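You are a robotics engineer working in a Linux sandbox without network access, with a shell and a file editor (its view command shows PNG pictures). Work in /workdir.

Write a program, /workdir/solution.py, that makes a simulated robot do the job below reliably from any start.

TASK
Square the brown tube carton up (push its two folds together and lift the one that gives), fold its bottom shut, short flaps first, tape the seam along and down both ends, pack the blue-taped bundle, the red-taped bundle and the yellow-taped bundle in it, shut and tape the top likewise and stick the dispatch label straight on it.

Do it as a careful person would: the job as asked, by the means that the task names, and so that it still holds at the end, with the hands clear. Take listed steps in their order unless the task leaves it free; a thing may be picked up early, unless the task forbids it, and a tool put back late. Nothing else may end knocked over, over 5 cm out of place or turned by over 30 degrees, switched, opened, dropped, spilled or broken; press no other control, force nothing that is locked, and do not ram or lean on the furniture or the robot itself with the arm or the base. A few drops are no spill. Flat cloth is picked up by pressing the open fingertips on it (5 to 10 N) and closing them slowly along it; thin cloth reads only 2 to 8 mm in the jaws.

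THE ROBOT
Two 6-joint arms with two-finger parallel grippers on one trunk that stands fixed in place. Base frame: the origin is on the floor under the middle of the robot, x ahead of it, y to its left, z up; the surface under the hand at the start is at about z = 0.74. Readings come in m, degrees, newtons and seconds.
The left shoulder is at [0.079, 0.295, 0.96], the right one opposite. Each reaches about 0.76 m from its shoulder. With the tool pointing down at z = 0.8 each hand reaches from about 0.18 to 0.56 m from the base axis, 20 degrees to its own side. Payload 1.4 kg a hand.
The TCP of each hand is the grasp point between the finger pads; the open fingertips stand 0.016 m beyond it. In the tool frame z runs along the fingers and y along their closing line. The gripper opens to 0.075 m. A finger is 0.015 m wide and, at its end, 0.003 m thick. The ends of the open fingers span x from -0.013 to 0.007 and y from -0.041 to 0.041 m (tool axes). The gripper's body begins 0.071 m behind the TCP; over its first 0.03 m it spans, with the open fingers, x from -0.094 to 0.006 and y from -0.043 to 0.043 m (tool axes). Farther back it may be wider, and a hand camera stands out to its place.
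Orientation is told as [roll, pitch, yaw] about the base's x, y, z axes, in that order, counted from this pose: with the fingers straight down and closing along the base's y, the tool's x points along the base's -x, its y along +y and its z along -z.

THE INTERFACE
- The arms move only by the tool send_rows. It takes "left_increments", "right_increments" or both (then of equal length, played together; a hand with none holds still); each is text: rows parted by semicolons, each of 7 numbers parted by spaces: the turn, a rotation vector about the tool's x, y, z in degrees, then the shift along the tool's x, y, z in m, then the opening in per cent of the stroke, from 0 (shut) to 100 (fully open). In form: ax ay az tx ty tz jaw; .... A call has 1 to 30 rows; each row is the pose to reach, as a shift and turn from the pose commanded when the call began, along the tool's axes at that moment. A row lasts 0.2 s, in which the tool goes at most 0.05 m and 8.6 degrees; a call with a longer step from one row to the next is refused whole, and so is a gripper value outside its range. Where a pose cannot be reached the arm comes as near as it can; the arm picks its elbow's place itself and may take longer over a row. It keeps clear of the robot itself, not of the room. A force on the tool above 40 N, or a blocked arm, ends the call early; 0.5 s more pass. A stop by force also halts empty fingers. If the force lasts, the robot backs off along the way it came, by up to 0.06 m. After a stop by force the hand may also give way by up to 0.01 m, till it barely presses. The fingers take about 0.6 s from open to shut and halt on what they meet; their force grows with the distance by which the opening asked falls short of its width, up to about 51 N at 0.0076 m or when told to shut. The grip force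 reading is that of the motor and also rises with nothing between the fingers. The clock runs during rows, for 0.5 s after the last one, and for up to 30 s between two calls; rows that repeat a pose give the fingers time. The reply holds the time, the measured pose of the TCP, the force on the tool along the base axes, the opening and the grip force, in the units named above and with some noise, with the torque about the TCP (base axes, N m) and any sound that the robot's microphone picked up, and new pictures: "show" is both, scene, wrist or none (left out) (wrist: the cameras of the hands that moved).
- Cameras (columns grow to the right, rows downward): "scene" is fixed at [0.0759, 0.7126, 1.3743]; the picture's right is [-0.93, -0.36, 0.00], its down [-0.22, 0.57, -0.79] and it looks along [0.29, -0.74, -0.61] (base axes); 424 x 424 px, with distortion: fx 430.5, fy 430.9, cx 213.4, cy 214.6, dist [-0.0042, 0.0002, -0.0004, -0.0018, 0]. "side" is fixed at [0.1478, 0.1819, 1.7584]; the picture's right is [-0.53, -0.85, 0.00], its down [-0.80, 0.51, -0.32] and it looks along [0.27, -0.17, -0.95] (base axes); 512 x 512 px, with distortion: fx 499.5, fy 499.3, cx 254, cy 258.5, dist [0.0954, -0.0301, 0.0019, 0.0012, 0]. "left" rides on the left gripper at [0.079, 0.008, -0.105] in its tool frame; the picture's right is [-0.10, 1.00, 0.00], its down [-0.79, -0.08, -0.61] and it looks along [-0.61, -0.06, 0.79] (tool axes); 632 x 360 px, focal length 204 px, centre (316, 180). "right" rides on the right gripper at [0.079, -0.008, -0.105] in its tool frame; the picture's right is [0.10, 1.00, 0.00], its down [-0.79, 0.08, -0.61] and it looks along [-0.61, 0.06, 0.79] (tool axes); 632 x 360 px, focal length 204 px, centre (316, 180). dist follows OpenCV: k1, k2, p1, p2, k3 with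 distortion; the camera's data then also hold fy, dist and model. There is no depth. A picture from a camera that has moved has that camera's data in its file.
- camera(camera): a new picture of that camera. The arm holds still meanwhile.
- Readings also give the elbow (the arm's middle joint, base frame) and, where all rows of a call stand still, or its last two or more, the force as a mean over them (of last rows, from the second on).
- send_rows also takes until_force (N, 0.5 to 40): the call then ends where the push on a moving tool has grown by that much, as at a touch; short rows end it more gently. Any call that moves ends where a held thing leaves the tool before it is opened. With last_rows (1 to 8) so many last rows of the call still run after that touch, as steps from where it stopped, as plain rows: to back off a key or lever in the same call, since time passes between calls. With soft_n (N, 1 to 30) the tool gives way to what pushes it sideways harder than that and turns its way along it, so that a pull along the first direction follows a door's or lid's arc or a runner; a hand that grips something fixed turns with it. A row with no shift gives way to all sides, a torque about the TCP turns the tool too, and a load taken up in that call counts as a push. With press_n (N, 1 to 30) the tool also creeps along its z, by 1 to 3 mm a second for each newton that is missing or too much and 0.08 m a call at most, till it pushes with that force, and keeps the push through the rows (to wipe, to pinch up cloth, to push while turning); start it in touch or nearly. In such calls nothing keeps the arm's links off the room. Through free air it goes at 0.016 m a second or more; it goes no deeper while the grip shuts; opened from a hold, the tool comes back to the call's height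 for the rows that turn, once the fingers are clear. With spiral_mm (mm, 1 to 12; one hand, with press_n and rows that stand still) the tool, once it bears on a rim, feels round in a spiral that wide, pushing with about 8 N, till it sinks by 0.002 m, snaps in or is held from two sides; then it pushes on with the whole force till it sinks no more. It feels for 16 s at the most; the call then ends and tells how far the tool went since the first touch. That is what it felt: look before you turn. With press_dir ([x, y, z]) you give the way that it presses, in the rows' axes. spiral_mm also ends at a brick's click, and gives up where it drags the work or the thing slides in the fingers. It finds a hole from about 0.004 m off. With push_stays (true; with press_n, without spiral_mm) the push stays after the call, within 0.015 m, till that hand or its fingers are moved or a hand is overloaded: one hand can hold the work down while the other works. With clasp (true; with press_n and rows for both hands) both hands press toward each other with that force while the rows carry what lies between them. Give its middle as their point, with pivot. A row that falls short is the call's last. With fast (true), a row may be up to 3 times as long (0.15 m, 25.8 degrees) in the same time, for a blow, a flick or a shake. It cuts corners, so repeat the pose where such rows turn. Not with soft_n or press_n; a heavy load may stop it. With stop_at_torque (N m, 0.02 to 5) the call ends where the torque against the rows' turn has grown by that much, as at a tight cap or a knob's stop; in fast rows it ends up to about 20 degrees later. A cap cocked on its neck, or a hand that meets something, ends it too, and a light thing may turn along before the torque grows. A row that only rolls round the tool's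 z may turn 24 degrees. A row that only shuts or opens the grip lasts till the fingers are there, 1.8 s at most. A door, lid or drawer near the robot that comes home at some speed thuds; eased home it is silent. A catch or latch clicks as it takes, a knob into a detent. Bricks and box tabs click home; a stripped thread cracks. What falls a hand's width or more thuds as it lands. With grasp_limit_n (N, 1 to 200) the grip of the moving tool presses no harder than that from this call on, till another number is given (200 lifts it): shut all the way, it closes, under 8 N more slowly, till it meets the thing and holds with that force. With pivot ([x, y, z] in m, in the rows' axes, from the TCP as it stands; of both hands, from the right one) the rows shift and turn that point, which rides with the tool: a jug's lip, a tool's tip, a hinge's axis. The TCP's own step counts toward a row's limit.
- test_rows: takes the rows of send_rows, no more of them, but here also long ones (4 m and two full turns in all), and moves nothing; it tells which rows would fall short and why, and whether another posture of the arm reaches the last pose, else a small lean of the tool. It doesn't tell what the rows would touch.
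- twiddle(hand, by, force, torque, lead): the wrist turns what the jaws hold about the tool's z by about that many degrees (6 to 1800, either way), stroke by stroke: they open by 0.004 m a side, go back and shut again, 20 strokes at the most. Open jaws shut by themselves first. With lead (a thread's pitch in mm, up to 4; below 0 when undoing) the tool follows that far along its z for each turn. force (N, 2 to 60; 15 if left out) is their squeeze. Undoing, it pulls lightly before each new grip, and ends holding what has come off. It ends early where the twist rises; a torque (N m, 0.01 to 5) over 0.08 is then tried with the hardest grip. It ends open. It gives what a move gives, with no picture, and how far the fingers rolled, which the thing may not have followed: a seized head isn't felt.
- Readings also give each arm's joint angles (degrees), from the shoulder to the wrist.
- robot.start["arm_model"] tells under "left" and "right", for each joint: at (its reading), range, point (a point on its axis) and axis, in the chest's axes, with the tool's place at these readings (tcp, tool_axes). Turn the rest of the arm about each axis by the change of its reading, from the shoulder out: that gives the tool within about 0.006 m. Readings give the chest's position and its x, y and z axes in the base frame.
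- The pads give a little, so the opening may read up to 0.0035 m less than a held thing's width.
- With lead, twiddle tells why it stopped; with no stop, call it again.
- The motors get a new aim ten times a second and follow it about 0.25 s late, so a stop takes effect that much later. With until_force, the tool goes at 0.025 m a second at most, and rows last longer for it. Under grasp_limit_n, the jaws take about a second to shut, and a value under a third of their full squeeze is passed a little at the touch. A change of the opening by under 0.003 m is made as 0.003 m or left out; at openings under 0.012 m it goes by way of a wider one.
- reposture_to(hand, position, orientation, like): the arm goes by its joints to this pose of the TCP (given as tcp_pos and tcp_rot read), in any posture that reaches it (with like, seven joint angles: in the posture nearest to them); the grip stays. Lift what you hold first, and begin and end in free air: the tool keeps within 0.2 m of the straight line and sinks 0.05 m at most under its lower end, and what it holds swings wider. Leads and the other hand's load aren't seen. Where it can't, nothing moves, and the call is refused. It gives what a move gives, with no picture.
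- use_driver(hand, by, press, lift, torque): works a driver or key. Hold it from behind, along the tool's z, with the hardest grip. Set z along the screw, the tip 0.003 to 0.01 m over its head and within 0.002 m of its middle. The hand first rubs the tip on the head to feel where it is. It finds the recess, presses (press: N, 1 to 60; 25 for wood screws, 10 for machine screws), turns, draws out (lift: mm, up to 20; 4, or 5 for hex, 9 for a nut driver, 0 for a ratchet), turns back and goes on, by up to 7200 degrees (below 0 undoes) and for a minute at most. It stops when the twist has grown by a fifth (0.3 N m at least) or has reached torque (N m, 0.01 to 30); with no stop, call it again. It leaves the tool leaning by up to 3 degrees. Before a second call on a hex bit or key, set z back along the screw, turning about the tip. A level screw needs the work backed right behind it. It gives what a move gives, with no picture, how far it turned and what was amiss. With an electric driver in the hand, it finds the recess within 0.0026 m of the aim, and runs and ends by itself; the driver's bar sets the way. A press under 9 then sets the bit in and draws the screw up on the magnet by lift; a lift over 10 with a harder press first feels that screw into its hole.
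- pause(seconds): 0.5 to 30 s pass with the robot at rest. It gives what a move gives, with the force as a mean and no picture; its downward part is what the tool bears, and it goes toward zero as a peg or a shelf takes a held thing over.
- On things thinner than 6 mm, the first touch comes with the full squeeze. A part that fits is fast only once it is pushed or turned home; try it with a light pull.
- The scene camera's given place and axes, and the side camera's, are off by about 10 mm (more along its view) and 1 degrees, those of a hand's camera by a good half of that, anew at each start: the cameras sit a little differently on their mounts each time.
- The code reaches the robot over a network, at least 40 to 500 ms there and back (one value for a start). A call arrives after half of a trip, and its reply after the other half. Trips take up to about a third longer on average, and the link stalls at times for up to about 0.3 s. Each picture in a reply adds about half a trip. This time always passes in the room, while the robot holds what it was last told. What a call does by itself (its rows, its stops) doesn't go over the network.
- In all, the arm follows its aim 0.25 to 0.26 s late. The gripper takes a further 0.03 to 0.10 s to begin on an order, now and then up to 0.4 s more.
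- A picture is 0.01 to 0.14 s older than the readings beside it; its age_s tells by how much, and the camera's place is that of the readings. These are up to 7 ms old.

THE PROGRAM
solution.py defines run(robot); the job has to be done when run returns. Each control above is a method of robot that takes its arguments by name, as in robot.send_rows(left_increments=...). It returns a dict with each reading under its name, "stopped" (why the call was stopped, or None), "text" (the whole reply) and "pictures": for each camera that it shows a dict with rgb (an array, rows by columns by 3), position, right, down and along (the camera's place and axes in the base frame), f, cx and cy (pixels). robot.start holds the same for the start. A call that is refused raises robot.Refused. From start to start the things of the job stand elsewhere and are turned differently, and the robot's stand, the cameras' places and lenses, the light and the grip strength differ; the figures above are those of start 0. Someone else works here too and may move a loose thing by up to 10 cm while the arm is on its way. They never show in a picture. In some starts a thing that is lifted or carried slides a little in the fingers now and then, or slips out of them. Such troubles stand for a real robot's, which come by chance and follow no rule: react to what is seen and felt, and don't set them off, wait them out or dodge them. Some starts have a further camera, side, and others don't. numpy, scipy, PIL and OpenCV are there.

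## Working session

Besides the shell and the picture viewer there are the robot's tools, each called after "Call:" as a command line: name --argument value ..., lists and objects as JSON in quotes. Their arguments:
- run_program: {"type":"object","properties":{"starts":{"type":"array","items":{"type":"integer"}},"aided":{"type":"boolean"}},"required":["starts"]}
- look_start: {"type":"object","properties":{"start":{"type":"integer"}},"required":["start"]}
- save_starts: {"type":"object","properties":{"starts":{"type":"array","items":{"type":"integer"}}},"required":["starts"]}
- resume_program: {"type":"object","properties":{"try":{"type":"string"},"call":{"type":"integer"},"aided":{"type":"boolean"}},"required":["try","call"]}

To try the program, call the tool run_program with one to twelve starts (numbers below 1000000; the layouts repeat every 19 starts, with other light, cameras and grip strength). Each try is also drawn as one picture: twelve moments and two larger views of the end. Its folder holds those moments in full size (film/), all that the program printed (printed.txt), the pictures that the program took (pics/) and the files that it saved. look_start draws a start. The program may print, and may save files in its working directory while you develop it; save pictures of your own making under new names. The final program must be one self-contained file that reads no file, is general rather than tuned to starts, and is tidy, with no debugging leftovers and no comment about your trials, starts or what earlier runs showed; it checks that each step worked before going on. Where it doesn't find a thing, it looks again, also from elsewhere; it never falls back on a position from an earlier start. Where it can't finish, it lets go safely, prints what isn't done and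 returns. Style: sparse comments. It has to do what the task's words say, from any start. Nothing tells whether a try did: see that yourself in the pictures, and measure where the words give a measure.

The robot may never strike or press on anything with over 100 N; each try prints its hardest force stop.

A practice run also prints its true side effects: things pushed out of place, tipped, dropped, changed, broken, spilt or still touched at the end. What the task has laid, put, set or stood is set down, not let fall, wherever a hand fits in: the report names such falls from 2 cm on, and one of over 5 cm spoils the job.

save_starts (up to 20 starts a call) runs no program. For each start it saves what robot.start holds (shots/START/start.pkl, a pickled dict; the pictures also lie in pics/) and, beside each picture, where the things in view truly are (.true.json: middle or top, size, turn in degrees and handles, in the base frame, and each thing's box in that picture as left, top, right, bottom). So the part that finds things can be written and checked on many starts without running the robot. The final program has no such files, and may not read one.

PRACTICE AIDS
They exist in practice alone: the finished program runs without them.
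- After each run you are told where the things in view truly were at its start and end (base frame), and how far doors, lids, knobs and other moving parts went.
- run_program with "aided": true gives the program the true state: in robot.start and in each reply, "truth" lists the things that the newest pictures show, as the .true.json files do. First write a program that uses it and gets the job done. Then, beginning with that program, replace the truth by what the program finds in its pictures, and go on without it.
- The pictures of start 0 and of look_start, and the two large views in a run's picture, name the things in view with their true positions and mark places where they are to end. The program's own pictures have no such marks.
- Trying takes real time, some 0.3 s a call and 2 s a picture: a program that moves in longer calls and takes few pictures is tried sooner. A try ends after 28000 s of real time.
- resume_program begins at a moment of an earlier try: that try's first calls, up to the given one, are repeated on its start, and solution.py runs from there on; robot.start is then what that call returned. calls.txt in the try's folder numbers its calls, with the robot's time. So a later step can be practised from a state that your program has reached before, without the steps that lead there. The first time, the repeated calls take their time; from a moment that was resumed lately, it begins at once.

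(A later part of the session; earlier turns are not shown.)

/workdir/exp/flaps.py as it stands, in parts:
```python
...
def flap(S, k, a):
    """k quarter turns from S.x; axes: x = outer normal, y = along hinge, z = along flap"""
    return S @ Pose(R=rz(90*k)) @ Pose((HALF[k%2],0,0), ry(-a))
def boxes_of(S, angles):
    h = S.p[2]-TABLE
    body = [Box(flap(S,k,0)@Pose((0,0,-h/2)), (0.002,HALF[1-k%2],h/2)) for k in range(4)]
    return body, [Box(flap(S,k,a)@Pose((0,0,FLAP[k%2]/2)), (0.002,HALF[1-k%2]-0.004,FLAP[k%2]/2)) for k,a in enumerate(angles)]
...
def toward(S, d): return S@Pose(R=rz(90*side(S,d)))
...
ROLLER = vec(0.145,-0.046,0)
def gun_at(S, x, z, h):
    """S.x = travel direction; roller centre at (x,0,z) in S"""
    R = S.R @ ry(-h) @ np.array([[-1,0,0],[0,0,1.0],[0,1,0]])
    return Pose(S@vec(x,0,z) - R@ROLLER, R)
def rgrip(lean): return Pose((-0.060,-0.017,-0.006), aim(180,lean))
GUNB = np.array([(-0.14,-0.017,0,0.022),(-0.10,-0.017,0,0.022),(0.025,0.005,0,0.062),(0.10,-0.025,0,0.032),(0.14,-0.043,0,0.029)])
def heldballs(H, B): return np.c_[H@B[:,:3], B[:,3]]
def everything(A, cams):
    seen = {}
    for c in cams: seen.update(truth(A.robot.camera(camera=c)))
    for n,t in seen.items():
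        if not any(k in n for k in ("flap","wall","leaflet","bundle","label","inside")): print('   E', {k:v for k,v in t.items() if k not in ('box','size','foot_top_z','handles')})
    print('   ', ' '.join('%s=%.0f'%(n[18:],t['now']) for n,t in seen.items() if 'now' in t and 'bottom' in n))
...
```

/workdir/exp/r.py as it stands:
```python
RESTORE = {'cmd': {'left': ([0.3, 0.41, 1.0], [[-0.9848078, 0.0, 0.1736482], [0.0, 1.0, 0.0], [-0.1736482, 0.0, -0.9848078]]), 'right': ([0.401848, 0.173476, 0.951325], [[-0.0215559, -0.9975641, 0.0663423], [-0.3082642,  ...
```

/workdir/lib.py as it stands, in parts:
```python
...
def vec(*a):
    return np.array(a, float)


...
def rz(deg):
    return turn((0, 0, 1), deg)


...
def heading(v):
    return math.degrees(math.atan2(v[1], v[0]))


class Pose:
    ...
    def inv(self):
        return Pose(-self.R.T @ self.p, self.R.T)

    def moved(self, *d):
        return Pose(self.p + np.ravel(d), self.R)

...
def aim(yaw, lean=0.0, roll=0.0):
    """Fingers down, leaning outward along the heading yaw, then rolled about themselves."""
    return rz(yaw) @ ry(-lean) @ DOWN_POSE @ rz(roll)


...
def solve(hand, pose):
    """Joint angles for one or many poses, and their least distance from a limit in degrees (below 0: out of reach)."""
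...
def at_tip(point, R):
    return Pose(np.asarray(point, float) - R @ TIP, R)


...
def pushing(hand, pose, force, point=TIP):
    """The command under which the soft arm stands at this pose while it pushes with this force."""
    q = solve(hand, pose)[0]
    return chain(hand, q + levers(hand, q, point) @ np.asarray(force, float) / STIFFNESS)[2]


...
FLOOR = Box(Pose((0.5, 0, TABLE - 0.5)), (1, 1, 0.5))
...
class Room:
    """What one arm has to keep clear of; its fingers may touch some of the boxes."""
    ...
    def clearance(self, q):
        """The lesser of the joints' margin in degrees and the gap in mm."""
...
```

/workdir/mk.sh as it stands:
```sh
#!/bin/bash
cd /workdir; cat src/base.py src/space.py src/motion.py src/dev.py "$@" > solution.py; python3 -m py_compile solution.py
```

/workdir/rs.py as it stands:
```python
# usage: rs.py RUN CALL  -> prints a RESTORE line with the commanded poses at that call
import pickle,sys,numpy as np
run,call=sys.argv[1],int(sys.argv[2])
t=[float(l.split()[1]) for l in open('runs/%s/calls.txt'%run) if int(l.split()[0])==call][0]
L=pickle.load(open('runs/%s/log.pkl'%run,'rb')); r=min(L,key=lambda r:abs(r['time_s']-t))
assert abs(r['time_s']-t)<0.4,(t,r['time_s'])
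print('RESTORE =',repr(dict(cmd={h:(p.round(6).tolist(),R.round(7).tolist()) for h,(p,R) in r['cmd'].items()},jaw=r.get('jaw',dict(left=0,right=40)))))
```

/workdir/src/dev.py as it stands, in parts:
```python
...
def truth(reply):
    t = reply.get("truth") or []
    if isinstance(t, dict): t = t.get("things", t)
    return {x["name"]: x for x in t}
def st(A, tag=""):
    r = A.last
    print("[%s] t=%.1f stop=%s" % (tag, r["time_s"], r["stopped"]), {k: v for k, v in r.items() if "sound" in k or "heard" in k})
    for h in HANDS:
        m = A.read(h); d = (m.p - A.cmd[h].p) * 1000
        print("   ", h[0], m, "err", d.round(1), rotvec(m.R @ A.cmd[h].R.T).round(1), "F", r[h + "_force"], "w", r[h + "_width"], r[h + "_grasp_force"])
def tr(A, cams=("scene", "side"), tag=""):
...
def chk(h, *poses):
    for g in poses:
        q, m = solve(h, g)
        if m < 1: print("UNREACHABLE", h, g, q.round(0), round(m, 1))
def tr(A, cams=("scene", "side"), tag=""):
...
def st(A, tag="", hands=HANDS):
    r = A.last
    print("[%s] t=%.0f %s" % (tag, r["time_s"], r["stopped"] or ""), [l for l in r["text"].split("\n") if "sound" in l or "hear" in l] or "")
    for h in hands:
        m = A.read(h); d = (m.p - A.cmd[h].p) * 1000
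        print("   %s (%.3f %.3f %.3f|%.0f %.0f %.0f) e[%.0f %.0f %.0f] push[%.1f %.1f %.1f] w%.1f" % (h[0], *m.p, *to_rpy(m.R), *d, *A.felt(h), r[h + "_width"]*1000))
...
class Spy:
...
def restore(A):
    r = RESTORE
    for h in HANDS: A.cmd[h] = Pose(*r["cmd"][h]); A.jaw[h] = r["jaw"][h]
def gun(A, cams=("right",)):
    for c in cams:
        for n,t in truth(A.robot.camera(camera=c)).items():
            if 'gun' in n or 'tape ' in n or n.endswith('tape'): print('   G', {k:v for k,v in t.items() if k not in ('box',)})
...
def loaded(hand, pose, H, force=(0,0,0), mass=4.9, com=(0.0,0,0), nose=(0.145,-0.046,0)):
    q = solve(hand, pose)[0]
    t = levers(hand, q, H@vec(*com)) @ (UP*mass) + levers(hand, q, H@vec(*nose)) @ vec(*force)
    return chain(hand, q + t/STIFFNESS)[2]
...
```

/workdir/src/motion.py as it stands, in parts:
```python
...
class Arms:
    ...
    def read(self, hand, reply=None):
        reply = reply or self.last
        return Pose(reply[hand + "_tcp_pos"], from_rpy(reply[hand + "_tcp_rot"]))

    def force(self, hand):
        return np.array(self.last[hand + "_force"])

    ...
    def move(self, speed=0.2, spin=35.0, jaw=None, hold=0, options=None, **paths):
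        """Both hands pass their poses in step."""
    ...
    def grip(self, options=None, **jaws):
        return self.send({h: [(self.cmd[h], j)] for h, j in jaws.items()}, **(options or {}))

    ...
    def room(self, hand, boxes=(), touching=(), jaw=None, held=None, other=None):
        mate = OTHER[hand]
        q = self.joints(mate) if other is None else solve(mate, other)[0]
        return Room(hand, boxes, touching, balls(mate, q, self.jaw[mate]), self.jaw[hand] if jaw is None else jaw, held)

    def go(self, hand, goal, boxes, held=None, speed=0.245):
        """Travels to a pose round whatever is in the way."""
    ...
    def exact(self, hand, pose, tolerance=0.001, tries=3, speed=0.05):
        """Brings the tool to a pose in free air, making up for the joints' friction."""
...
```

```bash
cd /workdir; for r in 068 069 074 075 076 078 079 080; do echo "=== $r"; sed -n '/^def run/,$p' runs/${r}_start5/solution.py; done; cat exp/e8.py exp/sq.py exp/e6.py exp/stand.py
```

```text
=== 068
def run(robot):
    robot = Spy(robot); A = Arms(robot); restore(A)
    S = Pose((0.449,-0.040,0.9215), rz(150))
    N = rgrip(0); H = N.inv()
    def at(x,z,h,fx=0,fz=0):
        g = gun_at(S,x,z,h)@N; chk('right',g); return loaded('right', g, H, S.R@vec(fx,0,fz))
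    def rep(tag):
        print(tag, 'roller', S.inv()@(A.read('right')@(H@ROLLER)), A.force('right'), S.R.T@A.felt('right',H@ROLLER))
    for x,z,fx,fz in ((0.118,0.015,0,-4),(0.124,0.013,0,-3),(0.128,0.008,0,-2),(0.128,0.0,0,-1),(0.126,-0.006,-2,0),(0.124,-0.012,-5,0),(0.124,-0.025,-7,0),(0.124,-0.04,-7,0),(0.124,-0.06,-7,0)):
        A.move(right=at(x,z,30,fx,fz), speed=0.02); rep('%.3f %.3f'%(x,z))
    everything(A,('side','left'))
=== 069
def run(robot):
    robot = Spy(robot); A = Arms(robot); restore(A)
    S = Pose((0.449,-0.040,0.9215), rz(150))
    N = rgrip(0); H = N.inv()
    def at(x,z,h,fx=0,fz=0):
        g = gun_at(S,x,z,h)@N; chk('right',g); return loaded('right', g, H, S.R@vec(fx,0,fz))
    for h in (38,44,50,56):
        A.move(right=at(0.112,-0.06,h,-4), speed=0.03, spin=15); print(h)
    A.move(right=at(0.17,-0.055,56), speed=0.05)
    S = Pose((0.463,-0.049,0.922), rz(153)); body, fl = boxes_of(S,[90]*4); obs=body+fl
    A.move(left=A.read('left').moved(0.02,0.04,0.04), speed=0.1); A.go('left', HOME['left'], obs)
    g = Pose((0.44,-0.40,0.769), rz(78))@N
    A.go('right', loaded('right',g.moved(0,0,0.08),H), obs, held=heldballs(H,GUNB), speed=0.15); A.move(right=[loaded('right',g.moved(0,0,0.01),H),g], speed=0.06); A.grip(right=70); A.move(right=g.moved(0,0,0.09)); gun(A)
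    A.go('left', view(A,'left',S@vec(0.12,0,-0.03),[S@vec(0.12+d,y,z) for d in (0.08,0.12) for y in (0,-0.05) for z in (0.05,0.08)],obs), obs); A.look('left'); tr(A,('scene','side'))
=== 074
def run(robot):
    robot = Spy(robot); A = Arms(robot); restore(A)
    S = Pose((0.463,-0.049,0.922), rz(153)); body, fl = boxes_of(S,[90]*4); obs=body+fl
    A.go('left', HOME['left'], obs)
    def at(h, B, R, out=0, f=0, z=0):
        s = 1 if h=='left' else -1
        g = at_tip(B@vec(0,s*(0.0836+out),z), R); chk(h,g)
        return pushing(h, g, -s*f*B.R[:,1])
    B = Pose((0.463,-0.049,0.90), rz(-27)); E = Pose((0.44,-0.13,0.90))
    rel = dict(left=rx(-50)@aim(0), right=rx(55)@aim(90))
    rel['left'] = aim(-75,50)
    A.grip(left=0, right=90)
    for h in HANDS: A.go(h, at(h,B,B.R@rel[h],0.035), obs)
    A.move(**{h:[at(h,B,B.R@rel[h],0.008)] for h in HANDS}, speed=0.08); A.move(**{h:[at(h,B,B.R@rel[h],0,3)] for h in HANDS}, speed=0.03); st(A,'clasp')
    A.move(**{h:[at(h,B.blend(E,t),B.blend(E,t).R@rel[h],0,3) for t in (0.33,0.66,1)] for h in HANDS}, speed=0.06); st(A,'moved'); cart(A)
    A.move(left=at('left',E,rel['left'],0.03), right=at('right',E,rel['right'],0.003), speed=0.05); A.go('left', Pose((0.3,0.4,1.0),aim(0,10)), [Box(E,(0.125,0.085,0.03))])
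    piv = vec(E.p[0],E.p[1]+0.0836,TABLE)
    for ths in ((3,6,10),(15,20,25),(30,35,40,45,50)):
        A.move(right=[at('right',E.turned(rx(-t),piv),rx(-0.3*t)@rel['right'],-0.002) for t in ths], speed=0.05); st(A,'t%d'%ths[-1],['right']); cart(A)
    robot.pause(seconds=1); cart(A)
=== 075
def run(robot):
    robot = Spy(robot); A = Arms(robot); restore(A)
    P = lambda th: Pose((0.43,-0.046,TABLE), rx(-th))
    B = [Box(P(0)@Pose((0,-0.0836,0.091)),(0.1235,0.0836,0.091))]
    RL = aim(-80,65,-90); RR = aim(90,55)
    L = lambda th,b,out=0: at_tip(P(th)@vec(0,out,b), RL)
    R = lambda th,b=0.155: at_tip(P(th)@vec(0,-0.167,b), rx(-0.3*th)@RR)
    A.go('left', L(0,0.045,0.03), B); A.move(left=L(0,0.045,0.003), right=R(0), speed=0.05)
    A.move(left=[L(t,0.045) for t in (0,5,10,15,20)], right=[R(t) for t in (0,5,10,15,20)], speed=0.05); st(A,'20'); cart(A)
    A.move(left=[L(20,0.045,0.02), L(45,0.15)], speed=0.12); cart(A)
    A.move(right=[R(t) for t in (25,30,35,40,45)], speed=0.05); st(A,'45'); cart(A)
    A.move(left=[L(t,0.15) for t in (55,65)], speed=0.06); cart(A)
    A.move(left=[L(t,0.155) for t in (72,80)], speed=0.06); cart(A)
    A.move(left=L(82,0.24), speed=0.05); st(A,'out'); cart(A)
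=== 076
def run(robot):
    robot = Spy(robot); A = Arms(robot); restore(A)
    K = Pose((0.424,0.069,0.8235)); B = [Box(K@Pose((0,-0.037,0)),(0.124,0.094,0.084))]
    A.move(left=A.cmd['left'].moved(0,0.0,0.12)); A.go('left', Pose((0.3,0.42,1.0),aim(0,10)), B)
    CORN = np.array([(a*0.124,b,c*0.084) for a in (1,-1) for b in (0.057,-0.131) for c in (1,-1)]); hinge = vec(0,-0.0505,0.0818)
    head,cam,yaw1,u,bend = -30,-1,90,0,20
    f = vec(-math.sin(math.radians(head)), math.cos(math.radians(head)), 0)
    G = at_tip((u,-0.1305+0.035,0.0818), tool_axes(f, cam*np.cross(f,UP)))
    def carried(t, tilt, lift):
        R = rz(yaw1*t) @ rx(-tilt)
        p = K.p + t*(vec(0.40,0.05,0)-K.p); p[2] = 0.74 + lift - (CORN@R.T)[:,2].min()
        return Pose(p,R)
    first = K@G.turned(rx(-bend), hinge)
    A.grip(right=70); A.go('right', first.moved(0,0,-0.012)@Pose((0,0,-0.06)), B); A.move(right=first.moved(0,0,-0.012), speed=0.06)
    A.move(right=first, jaw=dict(right=0), hold=3); st(A,'pinch',['right'])
    A.move(right=[pushing('right',carried(t*t, bend+(90-bend)*min(1,1.3*t), 0.03)@G,(0,0,1)) for t in np.linspace(0,1,7)], speed=0.08, spin=25); cart(A)
    A.move(right=carried(1,90,0)@G, speed=0.04); A.grip(right=60); A.move(right=A.cmd['right'].moved(0,0,0.06), speed=0.08)
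    T = tr(A,('scene','side')); c = T['brown tube carton inside']; S = Pose((*c['top'][:2],0.848), rz(c['yaw'])); S = toward(S, vec(0,1,0)); print(S)
    body, fl = boxes_of(S,[0]*4); obs = body+fl
    A.go('right', HOME['right'], obs)
    for name, slot in (('blue',1),('red',-1),('yellow',0)):
        T = {}
        for cam in ('scene','side','left'): T.update(truth(robot.camera(camera=cam)))
        b = T[name+'-taped bundle']; c = T['brown tube carton inside']; S = toward(Pose((*c['top'][:2],0.848), rz(c['yaw'])), vec(0,1,0)); print(name, b['centre'], b['yaw'], S)
        y = wrap(b['yaw']+90,180)-90
        g = Pose((*b['centre'][:2],0.768), aim(y)); chk('left',g)
        A.grip(left=75); A.go('left', g.moved(0,0,0.07), obs); A.move(left=g.moved(0,0,0.02),speed=0.1); A.exact('left', g); A.grip(left=0, options=dict(grasp_limit_n=25)); st(A,'got',['left'])
        held = np.array([(x,0,0.01,0.026) for x in np.linspace(-0.09,0.09,7)])
        w = lambda P: pushing('left',P,(0,0,3.9),vec(0,0,0))
        A.move(left=w(g.moved(0,0,0.06)), speed=0.1)
        R0 = aim(heading(-S.R[:,0]))
        put = lambda off,z,tilt=0,lean=0,along=0: Pose(S@vec(along,off,0)*vec(1,1,0)+vec(0,0,z), turn(S.R[:,0],tilt)@R0@ry(-lean))
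        top = put(0,1.005,0,20,-0.015); chk('left',top); print(top.R[:,2])
        A.go('left', w(top), obs, held=held, speed=0.18)
        way = [put(0,0.965,0,20,-0.015),put(0,0.955,0,15,0.004),put(0,0.925,0,0,0.004),put(0,0.87),put(slot*0.02,0.83,slot*8),put(slot*0.044,0.795,slot*17)]; chk('left',*way)
        A.move(left=[w(p) for p in way], speed=0.06); st(A,'in',['left']); robot.camera(camera='side')
        A.move(left=put(slot*0.044,0.777,slot*17), speed=0.04); st(A,'down',['left'])
        A.grip(left=62); A.move(left=[A.cmd['left']@Pose((0,0,-0.04)), put(0,0.88), put(0,0.94,0,5), put(0,0.98,0,15)], speed=0.1)
    T = {}
    for cam in ('scene','side','left'): T.update(truth(robot.camera(camera=cam)))
    print([(n,t['centre'],t['yaw'],t['tilt']) for n,t in T.items() if 'bundle' in n]); tr(A)
=== 078
def run(robot):
    robot = Spy(robot); A = Arms(robot); restore(A)
    S = Pose((0.396,0.054,0.848), rz(89)); body, fl = boxes_of(S,[0]*4); obs = body+fl
    w = lambda P: pushing('left',P,(0,0,3.9),vec(0,0,0))
    def take(g):
        A.grip(left=80); A.go('left', g.moved(0,0,0.08), obs); A.move(left=g.moved(0,0,0.02),speed=0.1); A.exact('left', g); A.grip(left=0, options=dict(grasp_limit_n=25)); st(A,'got',['left'])
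    for name, slot in (('blue',1),('red',-1),('yellow',0)):
        T = seen(A,('scene','side'))
        b = T[name+'-taped bundle']; c = T['brown tube carton inside']; S = toward(Pose((*c['top'][:2],0.848), rz(c['yaw'])), vec(0,1,0)); print(name, b['centre'], b['yaw'], S)
        y = wrap(b['yaw']+90,180)
        if name=='yellow':
            R = aim(y,25); g = Pose((*b['centre'][:2],0.768), R); chk('left',g); take(g)
            e = Pose((0.42,0.32,0.768), rz(-y)@R); A.move(left=[w(g.moved(0,0,0.03)),w(e.moved(0,0,0.03)),e], speed=0.1); A.grip(left=100); A.move(left=e.moved(0,0,0.08))
            b = seen(A,('side','scene','left'))[name+'-taped bundle']; y = wrap(b['yaw']+90,180)
        g = Pose((*b['centre'][:2],0.768), aim(y)); chk('left',g); take(g)
        held = np.array([(x,0,0.01,0.026) for x in np.linspace(-0.09,0.09,7)])
        A.move(left=w(g.moved(0,0,0.06)), speed=0.1)
        R0 = aim(heading(-S.R[:,0]))
        put = lambda off,z,tilt=0,lean=0,along=0: Pose(S@vec(along,off,0)*vec(1,1,0)+vec(0,0,z), turn(S.R[:,0],tilt)@R0@ry(-lean))
        top = put(0,1.005,0,20,-0.015); chk('left',top)
        A.go('left', w(top), obs, held=held, speed=0.18); t = seen(A,('side','left'))[name+'-taped bundle']; print('top', t['centre'], t['yaw'], t['tilt'], A.read('left')@vec(0,0,0.0105))
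        way = [put(0,0.965,0,20,-0.015),put(0,0.955,0,15,0.004),put(0,0.925,0,0,0.004),put(0,0.87),put(slot*0.02,0.83,slot*8),put(slot*0.044,0.795,slot*17)]; chk('left',*way)
        A.move(left=[w(p) for p in way], speed=0.06); st(A,'in',['left']); robot.camera(camera='side')
        A.move(left=put(slot*0.044,0.777,slot*17), speed=0.04); st(A,'down',['left'])
        A.grip(left=62); A.move(left=[A.cmd['left']@Pose((0,0,-0.04)), put(0,0.88), put(0,0.94,0,5), put(0,0.98,0,15)], speed=0.1)
    T = seen(A,('scene','side','left'))
    print([(n,t['centre'],t['yaw'],t['tilt']) for n,t in T.items() if 'bundle' in n]); tr(A)
=== 079
def run(robot):
    robot = Spy(robot); A = Arms(robot); restore(A)
    S,_ = top(A, vec(0,-1,0)); A.grip(left=0,right=0)
    ramp(A,'left',S,[0]*4); S,_ = top(A, vec(0,1,0)); body, fl = boxes_of(S,[0,0,50,0])
    A.go('left',HOME['left'].moved(0,0.08,0),body+fl)
    ramp(A,'right',S,[0,0,50,0]); S,_ = top(A, vec(0,1,0))
    A.grip(left=40); u = S.R[:,0]
    body, fl = boxes_of(S,[50,0,45,0]); n = flap(S,3,0).R[:,0]
    def hold(a, lean, f=0, out=0, r=0.058):
        F = flap(S,2,a); R = aim(heading(u), lean); g = Pose(F@vec(0.002+out,0,r)-n*0.015-R@LENS, R); chk('right',g)
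        return pushing('right', g, -f*F.R[:,0], LENS)
    best = max((min(solve('left',flap(S,3,a)@flap(S,3,0).inv()@at_tip(flap(S,3,0)@vec(0,0,0.058)+u*0.088+UP*up, aim(heading(-u),l)))[1] for a,up in ((0,0.045),(0,0),(40,0),(75,0))),l) for l in range(54,86,3)); print(best)
    G = flap(S,3,0).inv()@at_tip(flap(S,3,0)@vec(0,0,0.058)+u*0.088, aim(heading(-u),best[1]))
    A.go('right', hold(40,72,out=0.035), body+fl)
    A.go('left', (flap(S,3,0)@G).moved(0,0,0.045), body+fl); A.move(left=flap(S,3,0)@G, speed=0.06); A.grip(left=0, options=dict(grasp_limit_n=200)); st(A,'pinch'); tr(A,('side',))
    for ws in (((40,72,0),(55,75,3),(70,78,4),(85,78,4)),((90,62,4),),((95,46,5),),((100,40,5),)):
        A.move(right=[hold(*w) for w in ws], speed=0.05, spin=20); T=tr(A,('side',))
    for aa in ((0,10,20),(30,40)):
        A.move(left=[pushing('left',flap(S,3,a)@G,(0,0,-7)) for a in aa], speed=0.05, spin=20); tr(A,('side',))
    A.move(right=[hold(90,46).moved(0,0,0.03).moved(-n*0.015),hold(90,46).moved(-u*0.05-n*0.03+UP*0.1)], speed=0.1); tr(A,('side',))
    A.move(left=[pushing('left',flap(S,3,a)@G,(0,0,-7)) for a in (50,60,70,80)], speed=0.05, spin=20); st(A,'80',['left']); tr(A,('side',))
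    body, fl = boxes_of(S,[90,0,90,80])
    A.go('right', Pose((0.36,-0.42,1.0),aim(0,10)), body+fl)
    E = Pose((0.45,-0.04,S.p[2]), rz(150))
    A.move(left=[pushing('left',flap(S,3,a)@G,(0,0,-f)) for a,f in ((65,5),(50,3))], speed=0.06); tr(A,('side',))
    for ts in ((0.17,0.33,0.5),(0.67,0.83,1)):
        A.move(left=[pushing('left',flap(S.blend(E,t),3,50)@G,(0,0,-2.5)) for t in ts], speed=0.06, spin=20); st(A,'yawed',['left']); tr(A,('side',))
=== 080
def run(robot):
    robot = Spy(robot); A = Arms(robot); restore(A)
    S = Pose((0.399,0.0505,0.8455), rz(89))
    A.grip(left=40); u = S.R[:,0]
    body, fl = boxes_of(S,[50,0,45,0]); n = flap(S,3,0).R[:,0]
    def hold(a, lean, f=0, out=0, r=0.058):
        F = flap(S,2,a); R = aim(heading(u), lean); g = Pose(F@vec(0.002+out,0,r)-n*0.015-R@LENS, R); chk('right',g)
        return pushing('right', g, -f*F.R[:,0], LENS)
    best = max((min(solve('left',flap(S,3,a)@flap(S,3,0).inv()@at_tip(flap(S,3,0)@vec(0,0,0.058)+u*0.088+UP*up, aim(heading(-u),l)))[1] for a,up in ((0,0.045),(0,0),(40,0),(75,0))),l) for l in range(54,86,3)); print(best)
    G = flap(S,3,0).inv()@at_tip(flap(S,3,0)@vec(0,0,0.058)+u*0.088, aim(heading(-u),best[1]))
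    A.go('right', hold(40,72,out=0.035), body+fl)
    A.go('left', (flap(S,3,0)@G).moved(0,0,0.045), body+fl); A.move(left=flap(S,3,0)@G, speed=0.06); A.grip(left=0, options=dict(grasp_limit_n=200)); st(A,'pinch'); tr(A,('side',))
    for ws in (((40,72,0),(55,75,3),(70,78,4),(85,78,4)),((90,62,4),),((95,46,5),),((100,40,5),)):
        A.move(right=[hold(*w) for w in ws], speed=0.05, spin=20); T=tr(A,('side',))
    for aa in ((0,10,20),(30,40)):
        A.move(left=[pushing('left',flap(S,3,a)@G,(0,0,-7)) for a in aa], speed=0.05, spin=20); tr(A,('side',))
    A.move(right=[hold(90,46).moved(0,0,0.03).moved(-n*0.015),hold(90,46).moved(-u*0.05-n*0.03+UP*0.1)], speed=0.1); tr(A,('side',))
    A.move(left=[pushing('left',flap(S,3,a)@G,(0,0,-7)) for a in (50,60,70,80)], speed=0.05, spin=20); st(A,'80',['left']); tr(A,('side',))
    body, fl = boxes_of(S,[90,0,90,80])
    A.go('right', Pose((0.36,-0.42,1.0),aim(0,10)), body+fl)
    E = Pose((0.45,-0.04,S.p[2]), rz(150))
    A.move(left=[pushing('left',flap(S,3,a)@G,(0,0,-f)) for a,f in ((65,5),(50,3))], speed=0.06); tr(A,('side',))
    for ts in ((0.17,0.33,0.5),(0.67,0.83,1)):
        A.move(left=[pushing('left',flap(S.blend(E,t),3,50)@G,(0,0,-2.5)) for t in ts], speed=0.06, spin=20); st(A,'yawed',['left']); tr(A,('side',))

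def shift_bundle(A, c, yaw, to):
    R = aim(wrap(yaw+90,180))
    g = Pose((c[0],c[1],0.763), R); A.swing(left=g.moved(0,0,0.10)); A.grip(left=75)
    A.move(left=g, speed=0.1); A.grip(left=0, options=dict(grasp_limit_n=20)); 
    A.move(left=g.moved(0,0,0.08), speed=0.1); st(A,'lifted',['left'])
    p = Pose((*to,0.763), aim(0)); A.move(left=[p.moved(0,0,0.08),p], speed=0.12); A.grip(left=75); A.move(left=p.moved(0,0,0.1))

def run(robot):
    robot = Spy(robot); A = Arms(robot)
    shift_bundle(A,(0.426,0.141),-94,(0.37,0.38)); shift_bundle(A,(0.435,0.068),86,(0.37,0.31))
    RL = ry(-8)@aim(-140)
    L = at_tip((0.318,-0.095,0.74), RL)
    RR = tool_axes((0,1,-0.75),(-1,0,0))
    side = 1 if RR[2,1] < 0 else -1
    R0 = fing((0.355,-0.39,0.738), RR, side, 0.075)
    A.swing(left=L.moved(0,0,0.12), right=R0.moved(0,0,0.05)); A.grip(left=0,right=100, options=dict(grasp_limit_n=200))
    A.move(left=L.moved(0,0,0.015), right=R0.moved(0,0,0.02), speed=0.1)
    A.move(left=pushing('left',L,(0,0,-2.5)), right=R0, speed=0.03); st(A,'down')
    z = A.read('left').p[2]
    g = Pose((L.p[0],L.p[1],z+0.0058), RL)
    for dx in (0,0.008,0.015,0.022):
        A.exact('left', g.moved(dx,0,0), tolerance=vec(0.004,0.004,0.0012))
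    g = Pose(A.read('left').p, RL).moved(0,0,-0.003)
    A.move(left=pushing('left',g,(0.3,0,-3)), speed=0.04); print('height over table', A.read('left').p[2]-z)
    A.move(left=pushing('left',g,(0.5,0,-12)), speed=0.04); st(A,'press',['left']); tr(A, ('left',))
    x = 0.355 + max(0, A.read('left').p[0]-0.337)
    B = vec(x,-0.21,0.743)
    F = TIP+vec(0,side*0.0375,0)
    def arc(a, r=0.15, n=5, l=2):
        c, s = math.cos(math.radians(a)), math.sin(math.radians(a))
        return pushing('right', fing(B + vec(0,-r*c, r*s-0.003), RR, side, 0.075), (0,n*c+l*s,l*c-n*s), F)
    A.move(right=arc(0,l=-1), speed=0.03); st(A,'under',['right'])
    A.move(right=[arc(a) for a in (2,4,6,10,15,20,24)], speed=0.03); st(A,'24',['right']); tr(A, ('right','scene'))
    A.move(right=arc(25,r=0.125,n=3), speed=0.03); st(A,'deeper',['right']); tr(A, ('right','scene'))
    g = Pose(A.read('left').p, RL)
    A.move(left=[g, g.moved(-0.02,0,0.01)], speed=0.05); st(A,'unpinned'); tr(A, ('right','scene'))
    RL = tool_axes((0,-1,-1),(-1,0,0))
    L = at_tip((x,0.06,0.741), RL); chk('left',L)
    A.move(left=[g.moved(-0.03,0.12,0.02), L.moved(0,0.02,0.04), L], speed=0.1); st(A,'at A'); tr(A, ('right','scene'))

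def run(robot):
    robot = Spy(robot); A = Arms(robot); restore(A)
    r = A.read('right')
    A.move(right=[r.moved(0,-0.03,-0.03), r.moved(0,-0.07,-0.04), r.moved(0,-0.07,0.03)], left=A.read('left').moved(0,0.02,0.03), speed=0.06); A.grip(right=0)
    T = tr(A, ('right','scene')); c = T['brown tube carton']; C = Pose(c['centre'], rz(c['yaw']))
    RR = tool_axes((0,0.27,-1),(-1,0,0)); RL = tool_axes((0,-0.6,-1),(-1,0,0))
    B = C@vec(0.12,0,0.001); Apt = C@vec(-0.123,0,0.000); u = C.R[:,0]
    def both(a, f, out=0):
        c, s = math.cos(math.radians(a)), math.sin(math.radians(a))
        p = B + u*(0.16*c+0.004+out) + UP*(0.16*s-0.010); d = unit(Apt-p)
        return pushing('left', at_tip(Apt-u*out,RL), -f*d*vec(1,1,0)+vec(0,0,-1.5)*(f>0)), pushing('right', at_tip(p, RR), f*d+vec(0,0,0.5))
    L,R = both(5,0,0.012); chk('left',L); chk('right',R)
    A.move(left=[L.moved(0,0,0.03),L], right=[R.moved(0,0,0.06),R], speed=0.08); st(A,'down')
    for aa,f in (((5,),3),((5,),8),((5,),12),((10,15),12),((20,25,30),8),((35,40,45),6),((50,60,70),4),((80,90),3)):
        P = [both(a,f) for a in aa]; chk('right',P[-1][1])
        A.move(left=[p[0] for p in P], right=[p[1] for p in P], speed=0.04); st(A,str(aa[-1])+' %d'%f); tr(A, ('right',))

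def run(robot):
    robot = Spy(robot); A = Arms(robot); restore(A)
    C = Pose((0.472,-0.082,0.742), rz(-92)); u = C.R[:,0]
    RL = tool_axes((0,-1,-0.68),(-1,0,0)); Apt = C@vec(-0.123,0,0.002)
    def at(a, f, down=0, out=0):
        c, s = math.cos(math.radians(a)), math.sin(math.radians(a))
        RR = tool_axes((0.15,np.interp(a,(90,115),(0.27,-0.15)),-1),(-1,0,0))
        p = C@vec(0.12,0,0.001) + (u*c+UP*s)*0.146 + (u*s-UP*c)*(0.006+out)
        chk('right', at_tip(p,RR))
        return pushing('right', at_tip(p, RR), -f*u-UP*down)
    A.move(left=pushing('left', at_tip(Apt,RL), 1.5*u), speed=0.04); st(A,'lean'); tr(A, ('left',))
    A.move(right=[at(a,1.5,d) for a,d in ((95,0),(100,0.3),(105,0.7),(110,1),(115,1.5))], speed=0.04); st(A,'115'); tr(A, ('left',))
    A.move(right=at(117,0.5,3), speed=0.04); st(A,'down'); tr(A, ('left',))
    l = A.read('left'); A.move(left=[l.moved(0,0.1,0.005), l.moved(0,0.22,0.12)], speed=0.1); st(A,'alone',['right']); tr(A, ('left',))
    for top in (135,150,165):
        A.move(right=[at(a,0.3,3) for a in np.arange(120,top+1,5)], speed=0.06); st(A,str(top),['right']); T = tr(A, ('left',))
        c = T['brown tube carton']; C = Pose(c['centre'], rz(c['yaw']))
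        A.move(right=[at(a,0.3,1) for a in np.arange(top,109,-5)]+[at(a,0) for a in np.arange(105,59,-10)], speed=0.06); T = tr(A, ('left',), 'rest')
        c = T['brown tube carton']; C = Pose(c['centre'], rz(c['yaw']))
        A.move(right=[at(a,0.7,1) for a in np.arange(70,120,5)], speed=0.05); tr(A, ('left',), 'again')

CORN = np.array([(a*0.124,b*0.131,c*0.084) for a in (1,-1) for b in (1,-1) for c in (1,-1)])
def stand(A, yaw1):
    r = A.read('right'); A.move(right=r.moved(0,-0.08,0.04), speed=0.1)
    T = tr(A, ('left','scene'))
    c = T['brown tube carton']; th = T['brown tube carton left wall']['now']
    K = Pose(c['centre'], rz(c['yaw'])) @ Pose((0.16*math.cos(math.radians(th)),0,0.0018+0.16*math.sin(math.radians(th))-0.08))
    head, bend = 33, 20
    f = vec(-math.sin(math.radians(head)), math.cos(math.radians(head)), 0)
    G = at_tip((0.035,-0.1305+0.035,0.0818), tool_axes(f, np.cross(f,UP)))
    hinge = vec(0,-0.0505,0.0818)
    def carried(t, tilt, lift):
        R = rz(c['yaw'] + (yaw1-c['yaw'])*t) @ rx(-tilt)
        p = K.p + t*(vec(0.40,0.0,0)-K.p); p[2] = 0.74 + lift - (CORN@R.T)[:,2].min()
        return Pose(p,R)
    first = K@G.turned(rx(-bend), hinge)
    path = [carried(t, 20+60*t, 0.04)@G for t in np.linspace(0,1,7)]
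    chk('right', first, *path)
    pre = first.moved(0,0,-0.012)@Pose((0,0,-0.05)); chk('right',pre)
    A.swing(right=pre.moved(0,-0.03,0.06)); A.grip(right=70); A.move(right=pre, speed=0.1); A.move(right=first.moved(0,0,-0.012), speed=0.05)
    A.move(right=first, jaw=dict(right=0), hold=3)
    for part in (path[:1],path[1:4],path[4:]):
        A.move(right=[pushing('right',P,(0,0,1)) for P in part], speed=0.08, spin=25)
    E = carried(1,90,0); pivot = E@vec(0,0.131,-0.082)
    arc = [E.turned(turn(E.R[:,0], 90-a), pivot) @ G.turned(rx(a-80), hinge) for a in (70,80,90)]; chk('right',*arc)
    A.move(right=arc[0], speed=0.05)
    A.move(right=arc[1:], speed=0.05)
    A.grip(right=60); A.move(right=arc[-1]@Pose((0,0,-0.07)), speed=0.06)

def frame(T):
    c = T['brown tube carton']; w = [t['now'] if 'back' not in n else 180-t['now'] for n,t in T.items() if n.endswith('wall') and 'now' in t]; th = math.radians(w[0])
    C = Pose(c['centre'], rz(c['yaw']))
    return Pose(C@vec(0.08*math.cos(th),0,0) + rz(c['yaw'])@vec(0,0.0018+0.08*math.sin(th),0.0505), rz(c['yaw']+180))
```

View /workdir/v/layouts.png

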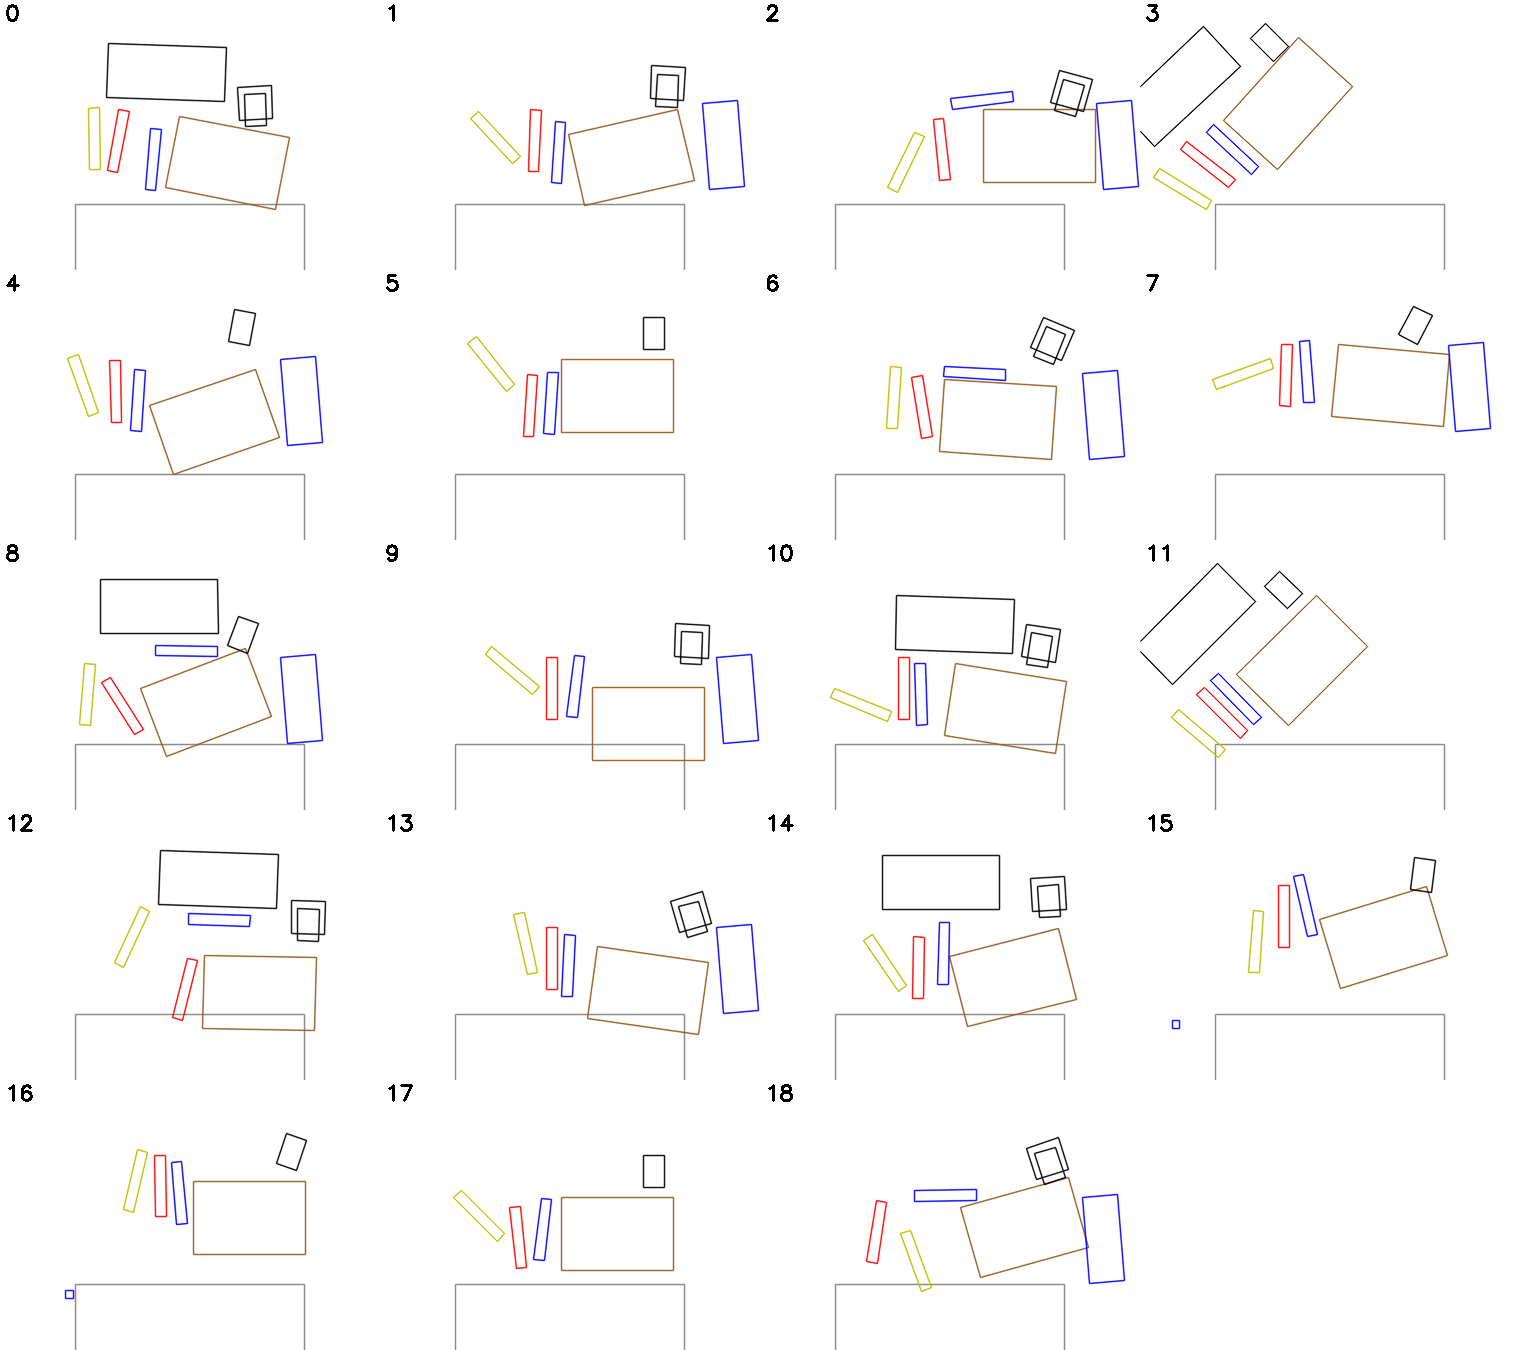

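```bash
cd /workdir; C=$(grep send_rows runs/080_start5/calls.txt | tail -1 | cut -d' ' -f1); echo $C; python3 rs.py 080_start5 $C > exp/r.py; sed -n '/^def seen/,/^def run/p' runs/080_start5/solution.py; tail -8 runs/080_start5/printed.txt; ls runs/080_start5/pics | tail -3; cat exp/x.py | head -20
```

```text
398
   T  ([0.316, 0.052, 0.792], 89.0, 90) [0.398, 0.051, 0.748] kb=90 kt=79 kw=88 fb=90 ft=-0 lt=89 lw=92 rb=90 rt=89 rw=92
   T  ([0.316, 0.052, 0.792], 89.0, 90) [0.398, 0.051, 0.748] kb=90 kt=51 kw=88 fb=90 ft=-0 lb=90 lt=89 rb=90 rt=86 rw=92
[yawed] t=678  
   l (0.398 0.113 0.874|77 -40 -135) e[-0 -4 10] push[3.5 -0.6 -2.1] w2.6
   T  ([0.332, -0.032, 0.792], 116.0, 90) [0.406, 0.004, 0.748] kb=90 kt=49 kw=88 fb=90 ft=-0 lb=90 lt=89 rb=90 rt=85 rw=92
[yawed] t=681  
   l (0.373 0.045 0.873|78 -37 -105) e[-1 -3 5] push[0.8 1.2 -1.2] w2.6
   T  ([0.387, -0.109, 0.792], 146.0, 90) [0.433, -0.041, 0.748] kb=90 kt=52 kw=88 fb=90 ft=-0 lb=90 lt=89 rb=90 rt=86 rw=92
472_side.png
474_side.json
474_side.png
def top(A, d):
    T = tr(A,('scene','side')); c = T['brown tube carton inside']
    return toward(Pose((*c['top'][:2],0.8455), rz(c['yaw'])), d), T
def run(robot):
    robot = Spy(robot); A = Arms(robot); restore(A)
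    S = Pose((0.399,0.0505,0.8455), rz(89))
    A.grip(left=40); u = S.R[:,0]
    body, fl = boxes_of(S,[50,0,45,0]); n = flap(S,3,0).R[:,0]
    def hold(a, lean, f=0, out=0, r=0.058):
        F = flap(S,2,a); R = aim(heading(u), lean); g = Pose(F@vec(0.002+out,0,r)-n*0.015-R@LENS, R); chk('right',g)
        return pushing('right', g, -f*F.R[:,0], LENS)
    best = max((min(solve('left',flap(S,3,a)@flap(S,3,0).inv()@at_tip(flap(S,3,0)@vec(0,0,0.058)+u*0.088+UP*up, aim(heading(-u),l)))[1] for a,up in ((0,0.045),(0,0),(40,0),(75,0))),l) for l in range(54,86,3)); print(best)
    G = flap(S,3,0).inv()@at_tip(flap(S,3,0)@vec(0,0,0.058)+u*0.088, aim(heading(-u),best[1]))
    A.go('right', hold(40,72,out=0.035), body+fl)
    A.go('left', (flap(S,3,0)@G).moved(0,0,0.045), body+fl); A.move(left=flap(S,3,0)@G, speed=0.06); A.grip(left=0, options=dict(grasp_limit_n=200)); st(A,'pinch'); tr(A,('side',))
    for ws in (((40,72,0),(55,75,3),(70,78,4),(85,78,4)),((90,62,4),),((95,46,5),),((100,40,5),)):
        A.move(right=[hold(*w) for w in ws], speed=0.05, spin=20); T=tr(A,('side',))
    for aa in ((0,10,20),(30,40)):
        A.move(left=[pushing('left',flap(S,3,a)@G,(0,0,-7)) for a in aa], speed=0.05, spin=20); tr(A,('side',))
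    A.move(right=[hold(90,46).moved(0,0,0.03).moved(-n*0.015),hold(90,46).moved(-u*0.05-n*0.03+UP*0.1)], speed=0.1); tr(A,('side',))
```

```bash
cd /workdir; cat > exp/x.py <<'E'
def top(A, d):
    T = tr(A,('scene','side')); c = T['brown tube carton inside']
    return toward(Pose((*c['top'][:2],0.8455), rz(c['yaw'])), d), T
def run(robot):
    robot = Spy(robot); A = Arms(robot); restore(A)
    S = Pose((0.433,-0.041,0.8455), rz(146)); u = S.R[:,0]
    G = flap(S,3,0).inv()@at_tip(flap(S,3,0)@vec(0,0,0.058)+u*0.088, aim(heading(-u),78))
    body, fl = boxes_of(S,[90,0,90,52])
    def face(h, k, a, f=0, r=0.066, out=0, along=0, yaw=0):
        F = flap(S,k,a); n = flap(S,k,0).R[:,0]; g = at_tip(F@vec(0.006+out,0,r)+u*along, aim(heading(-n)+yaw, 55)); chk(h,g)
        return pushing(h, g, -f*F.R[:,0])
    A.go('right', face('right',1,0,out=0.03), body+fl)
    A.move(left=[pushing('left',flap(S,3,a)@G,(0,0,-7)) for a in (50,60)], speed=0.06)
    for aa,f in (((0,10,20),5),((35,50),6),((70,90),7),((90,),10)):
        A.move(right=[face('right',1,a,f) for a in aa], speed=0.05); T=tr(A,('side',))
    A.move(left=[pushing('left',flap(S,3,a)@G,(0,0,-f)) for a,f in ((55,4),(42,0))], speed=0.06); A.grip(left=30); A.move(left=flap(S,3,42)@G@Pose((0,0,-0.06)), speed=0.08); tr(A,('side',))
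    A.grip(left=0); body, fl = boxes_of(S,[90,90,90,38])
    A.go('left', face('left',3,38,out=0.03,along=0.06,yaw=30), body+fl)
    for aa,f in (((38,50),4),((70,90),7),((90,),10)):
        A.move(left=[face('left',3,a,f,along=0.06,yaw=30) for a in aa], speed=0.05); T=tr(A,('side',))
    A.move(left=[face('left',3,a,along=0.06,yaw=30) for a in (80,60,40,20)], right=[face('right',1,a) for a in (80,60,40,20)], speed=0.08)
    S,_ = top(A, vec(-1,0,0)); u = S.R[:,0]; body, fl = boxes_of(S,[90,52,90,52]); obs = body+fl; print(S)
    A.go('right', Pose((0.40,-0.42,0.9),aim(0,10)), obs)
    t = truth(robot.camera(camera='right'))['blue tape gun']; G2 = Pose(t['centre'], rz(t['yaw'])); print(G2)
    N = rgrip(0); g = G2@N; H = N.inv(); chk('right', g); A.grip(right=70)
    A.go('right', g.moved(0,0,0.08), obs); A.move(right=g.moved(0,0,0.03), speed=0.15); A.exact('right', g); A.grip(right=0, options=dict(grasp_limit_n=200)); st(A,'gun',['right'])
    A.move(right=loaded('right',g.moved(0,0,0.12),H), speed=0.1)
    for h in (55,60,65,70,75,80):
        q = solve('right', gun_at(S,-0.134,-0.055,h)@N); print(h, q[0].round(), q[1].round(), Room('right',[FLOOR],held=heldballs(H,GUNB)).clearance(q[0]).round())
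    A.go('right', loaded('right', gun_at(S,-0.18,0.0,75)@N, H), obs, held=heldballs(H,GUNB), speed=0.15); st(A,'ready',['right']); gun(A,('side','right'))
    def strad(z, f=0): return pushing('left', at_tip(S@vec(0.085,0,z), aim(heading(-u),45)), (0,0,-f))
    A.grip(left=65); A.go('left', strad(0.08), obs)
    A.move(left=[strad(0.045),strad(0.03,8)], speed=0.06); tr(A,('side',)); A.move(left=strad(0.015,13), jaw=dict(left=45), speed=0.05); A.move(left=strad(0.005,18), jaw=dict(left=35), speed=0.05); st(A,'strad'); tr(A,('side','left'))
    def at(x,z,h,fx=0,fz=0):
        g = gun_at(S,x,z,h)@N; chk('right',g); return loaded('right', g, H, S.R@vec(fx,0,fz))
    def rep(tag):
        print(tag, 'roller', S.inv()@(A.read('right')@(H@ROLLER)), A.force('right'), 'gap', A.room('right').clearance(solve('right',A.read('right'))[0]).round()); everything(A,('side','left'))
    A.move(right=[at(-0.16,-0.055,75),at(-0.14,-0.055,75)], speed=0.08); A.move(right=at(-0.134,-0.055,75,5), speed=0.03); rep('touch')
    A.move(right=at(-0.134,-0.005,75,5), speed=0.03); rep('up')
    A.move(right=[at(-0.131,0.009,75,3,-3),at(-0.122,0.013,72,0,-5),at(-0.09,0.013,72,0,-5),at(-0.03,0.013,70,0,-5)], speed=0.03); rep('top')
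E
./mk.sh exp/r.py exp/flaps.py exp/turn.py exp/x.py
```

```text
(no output)
```

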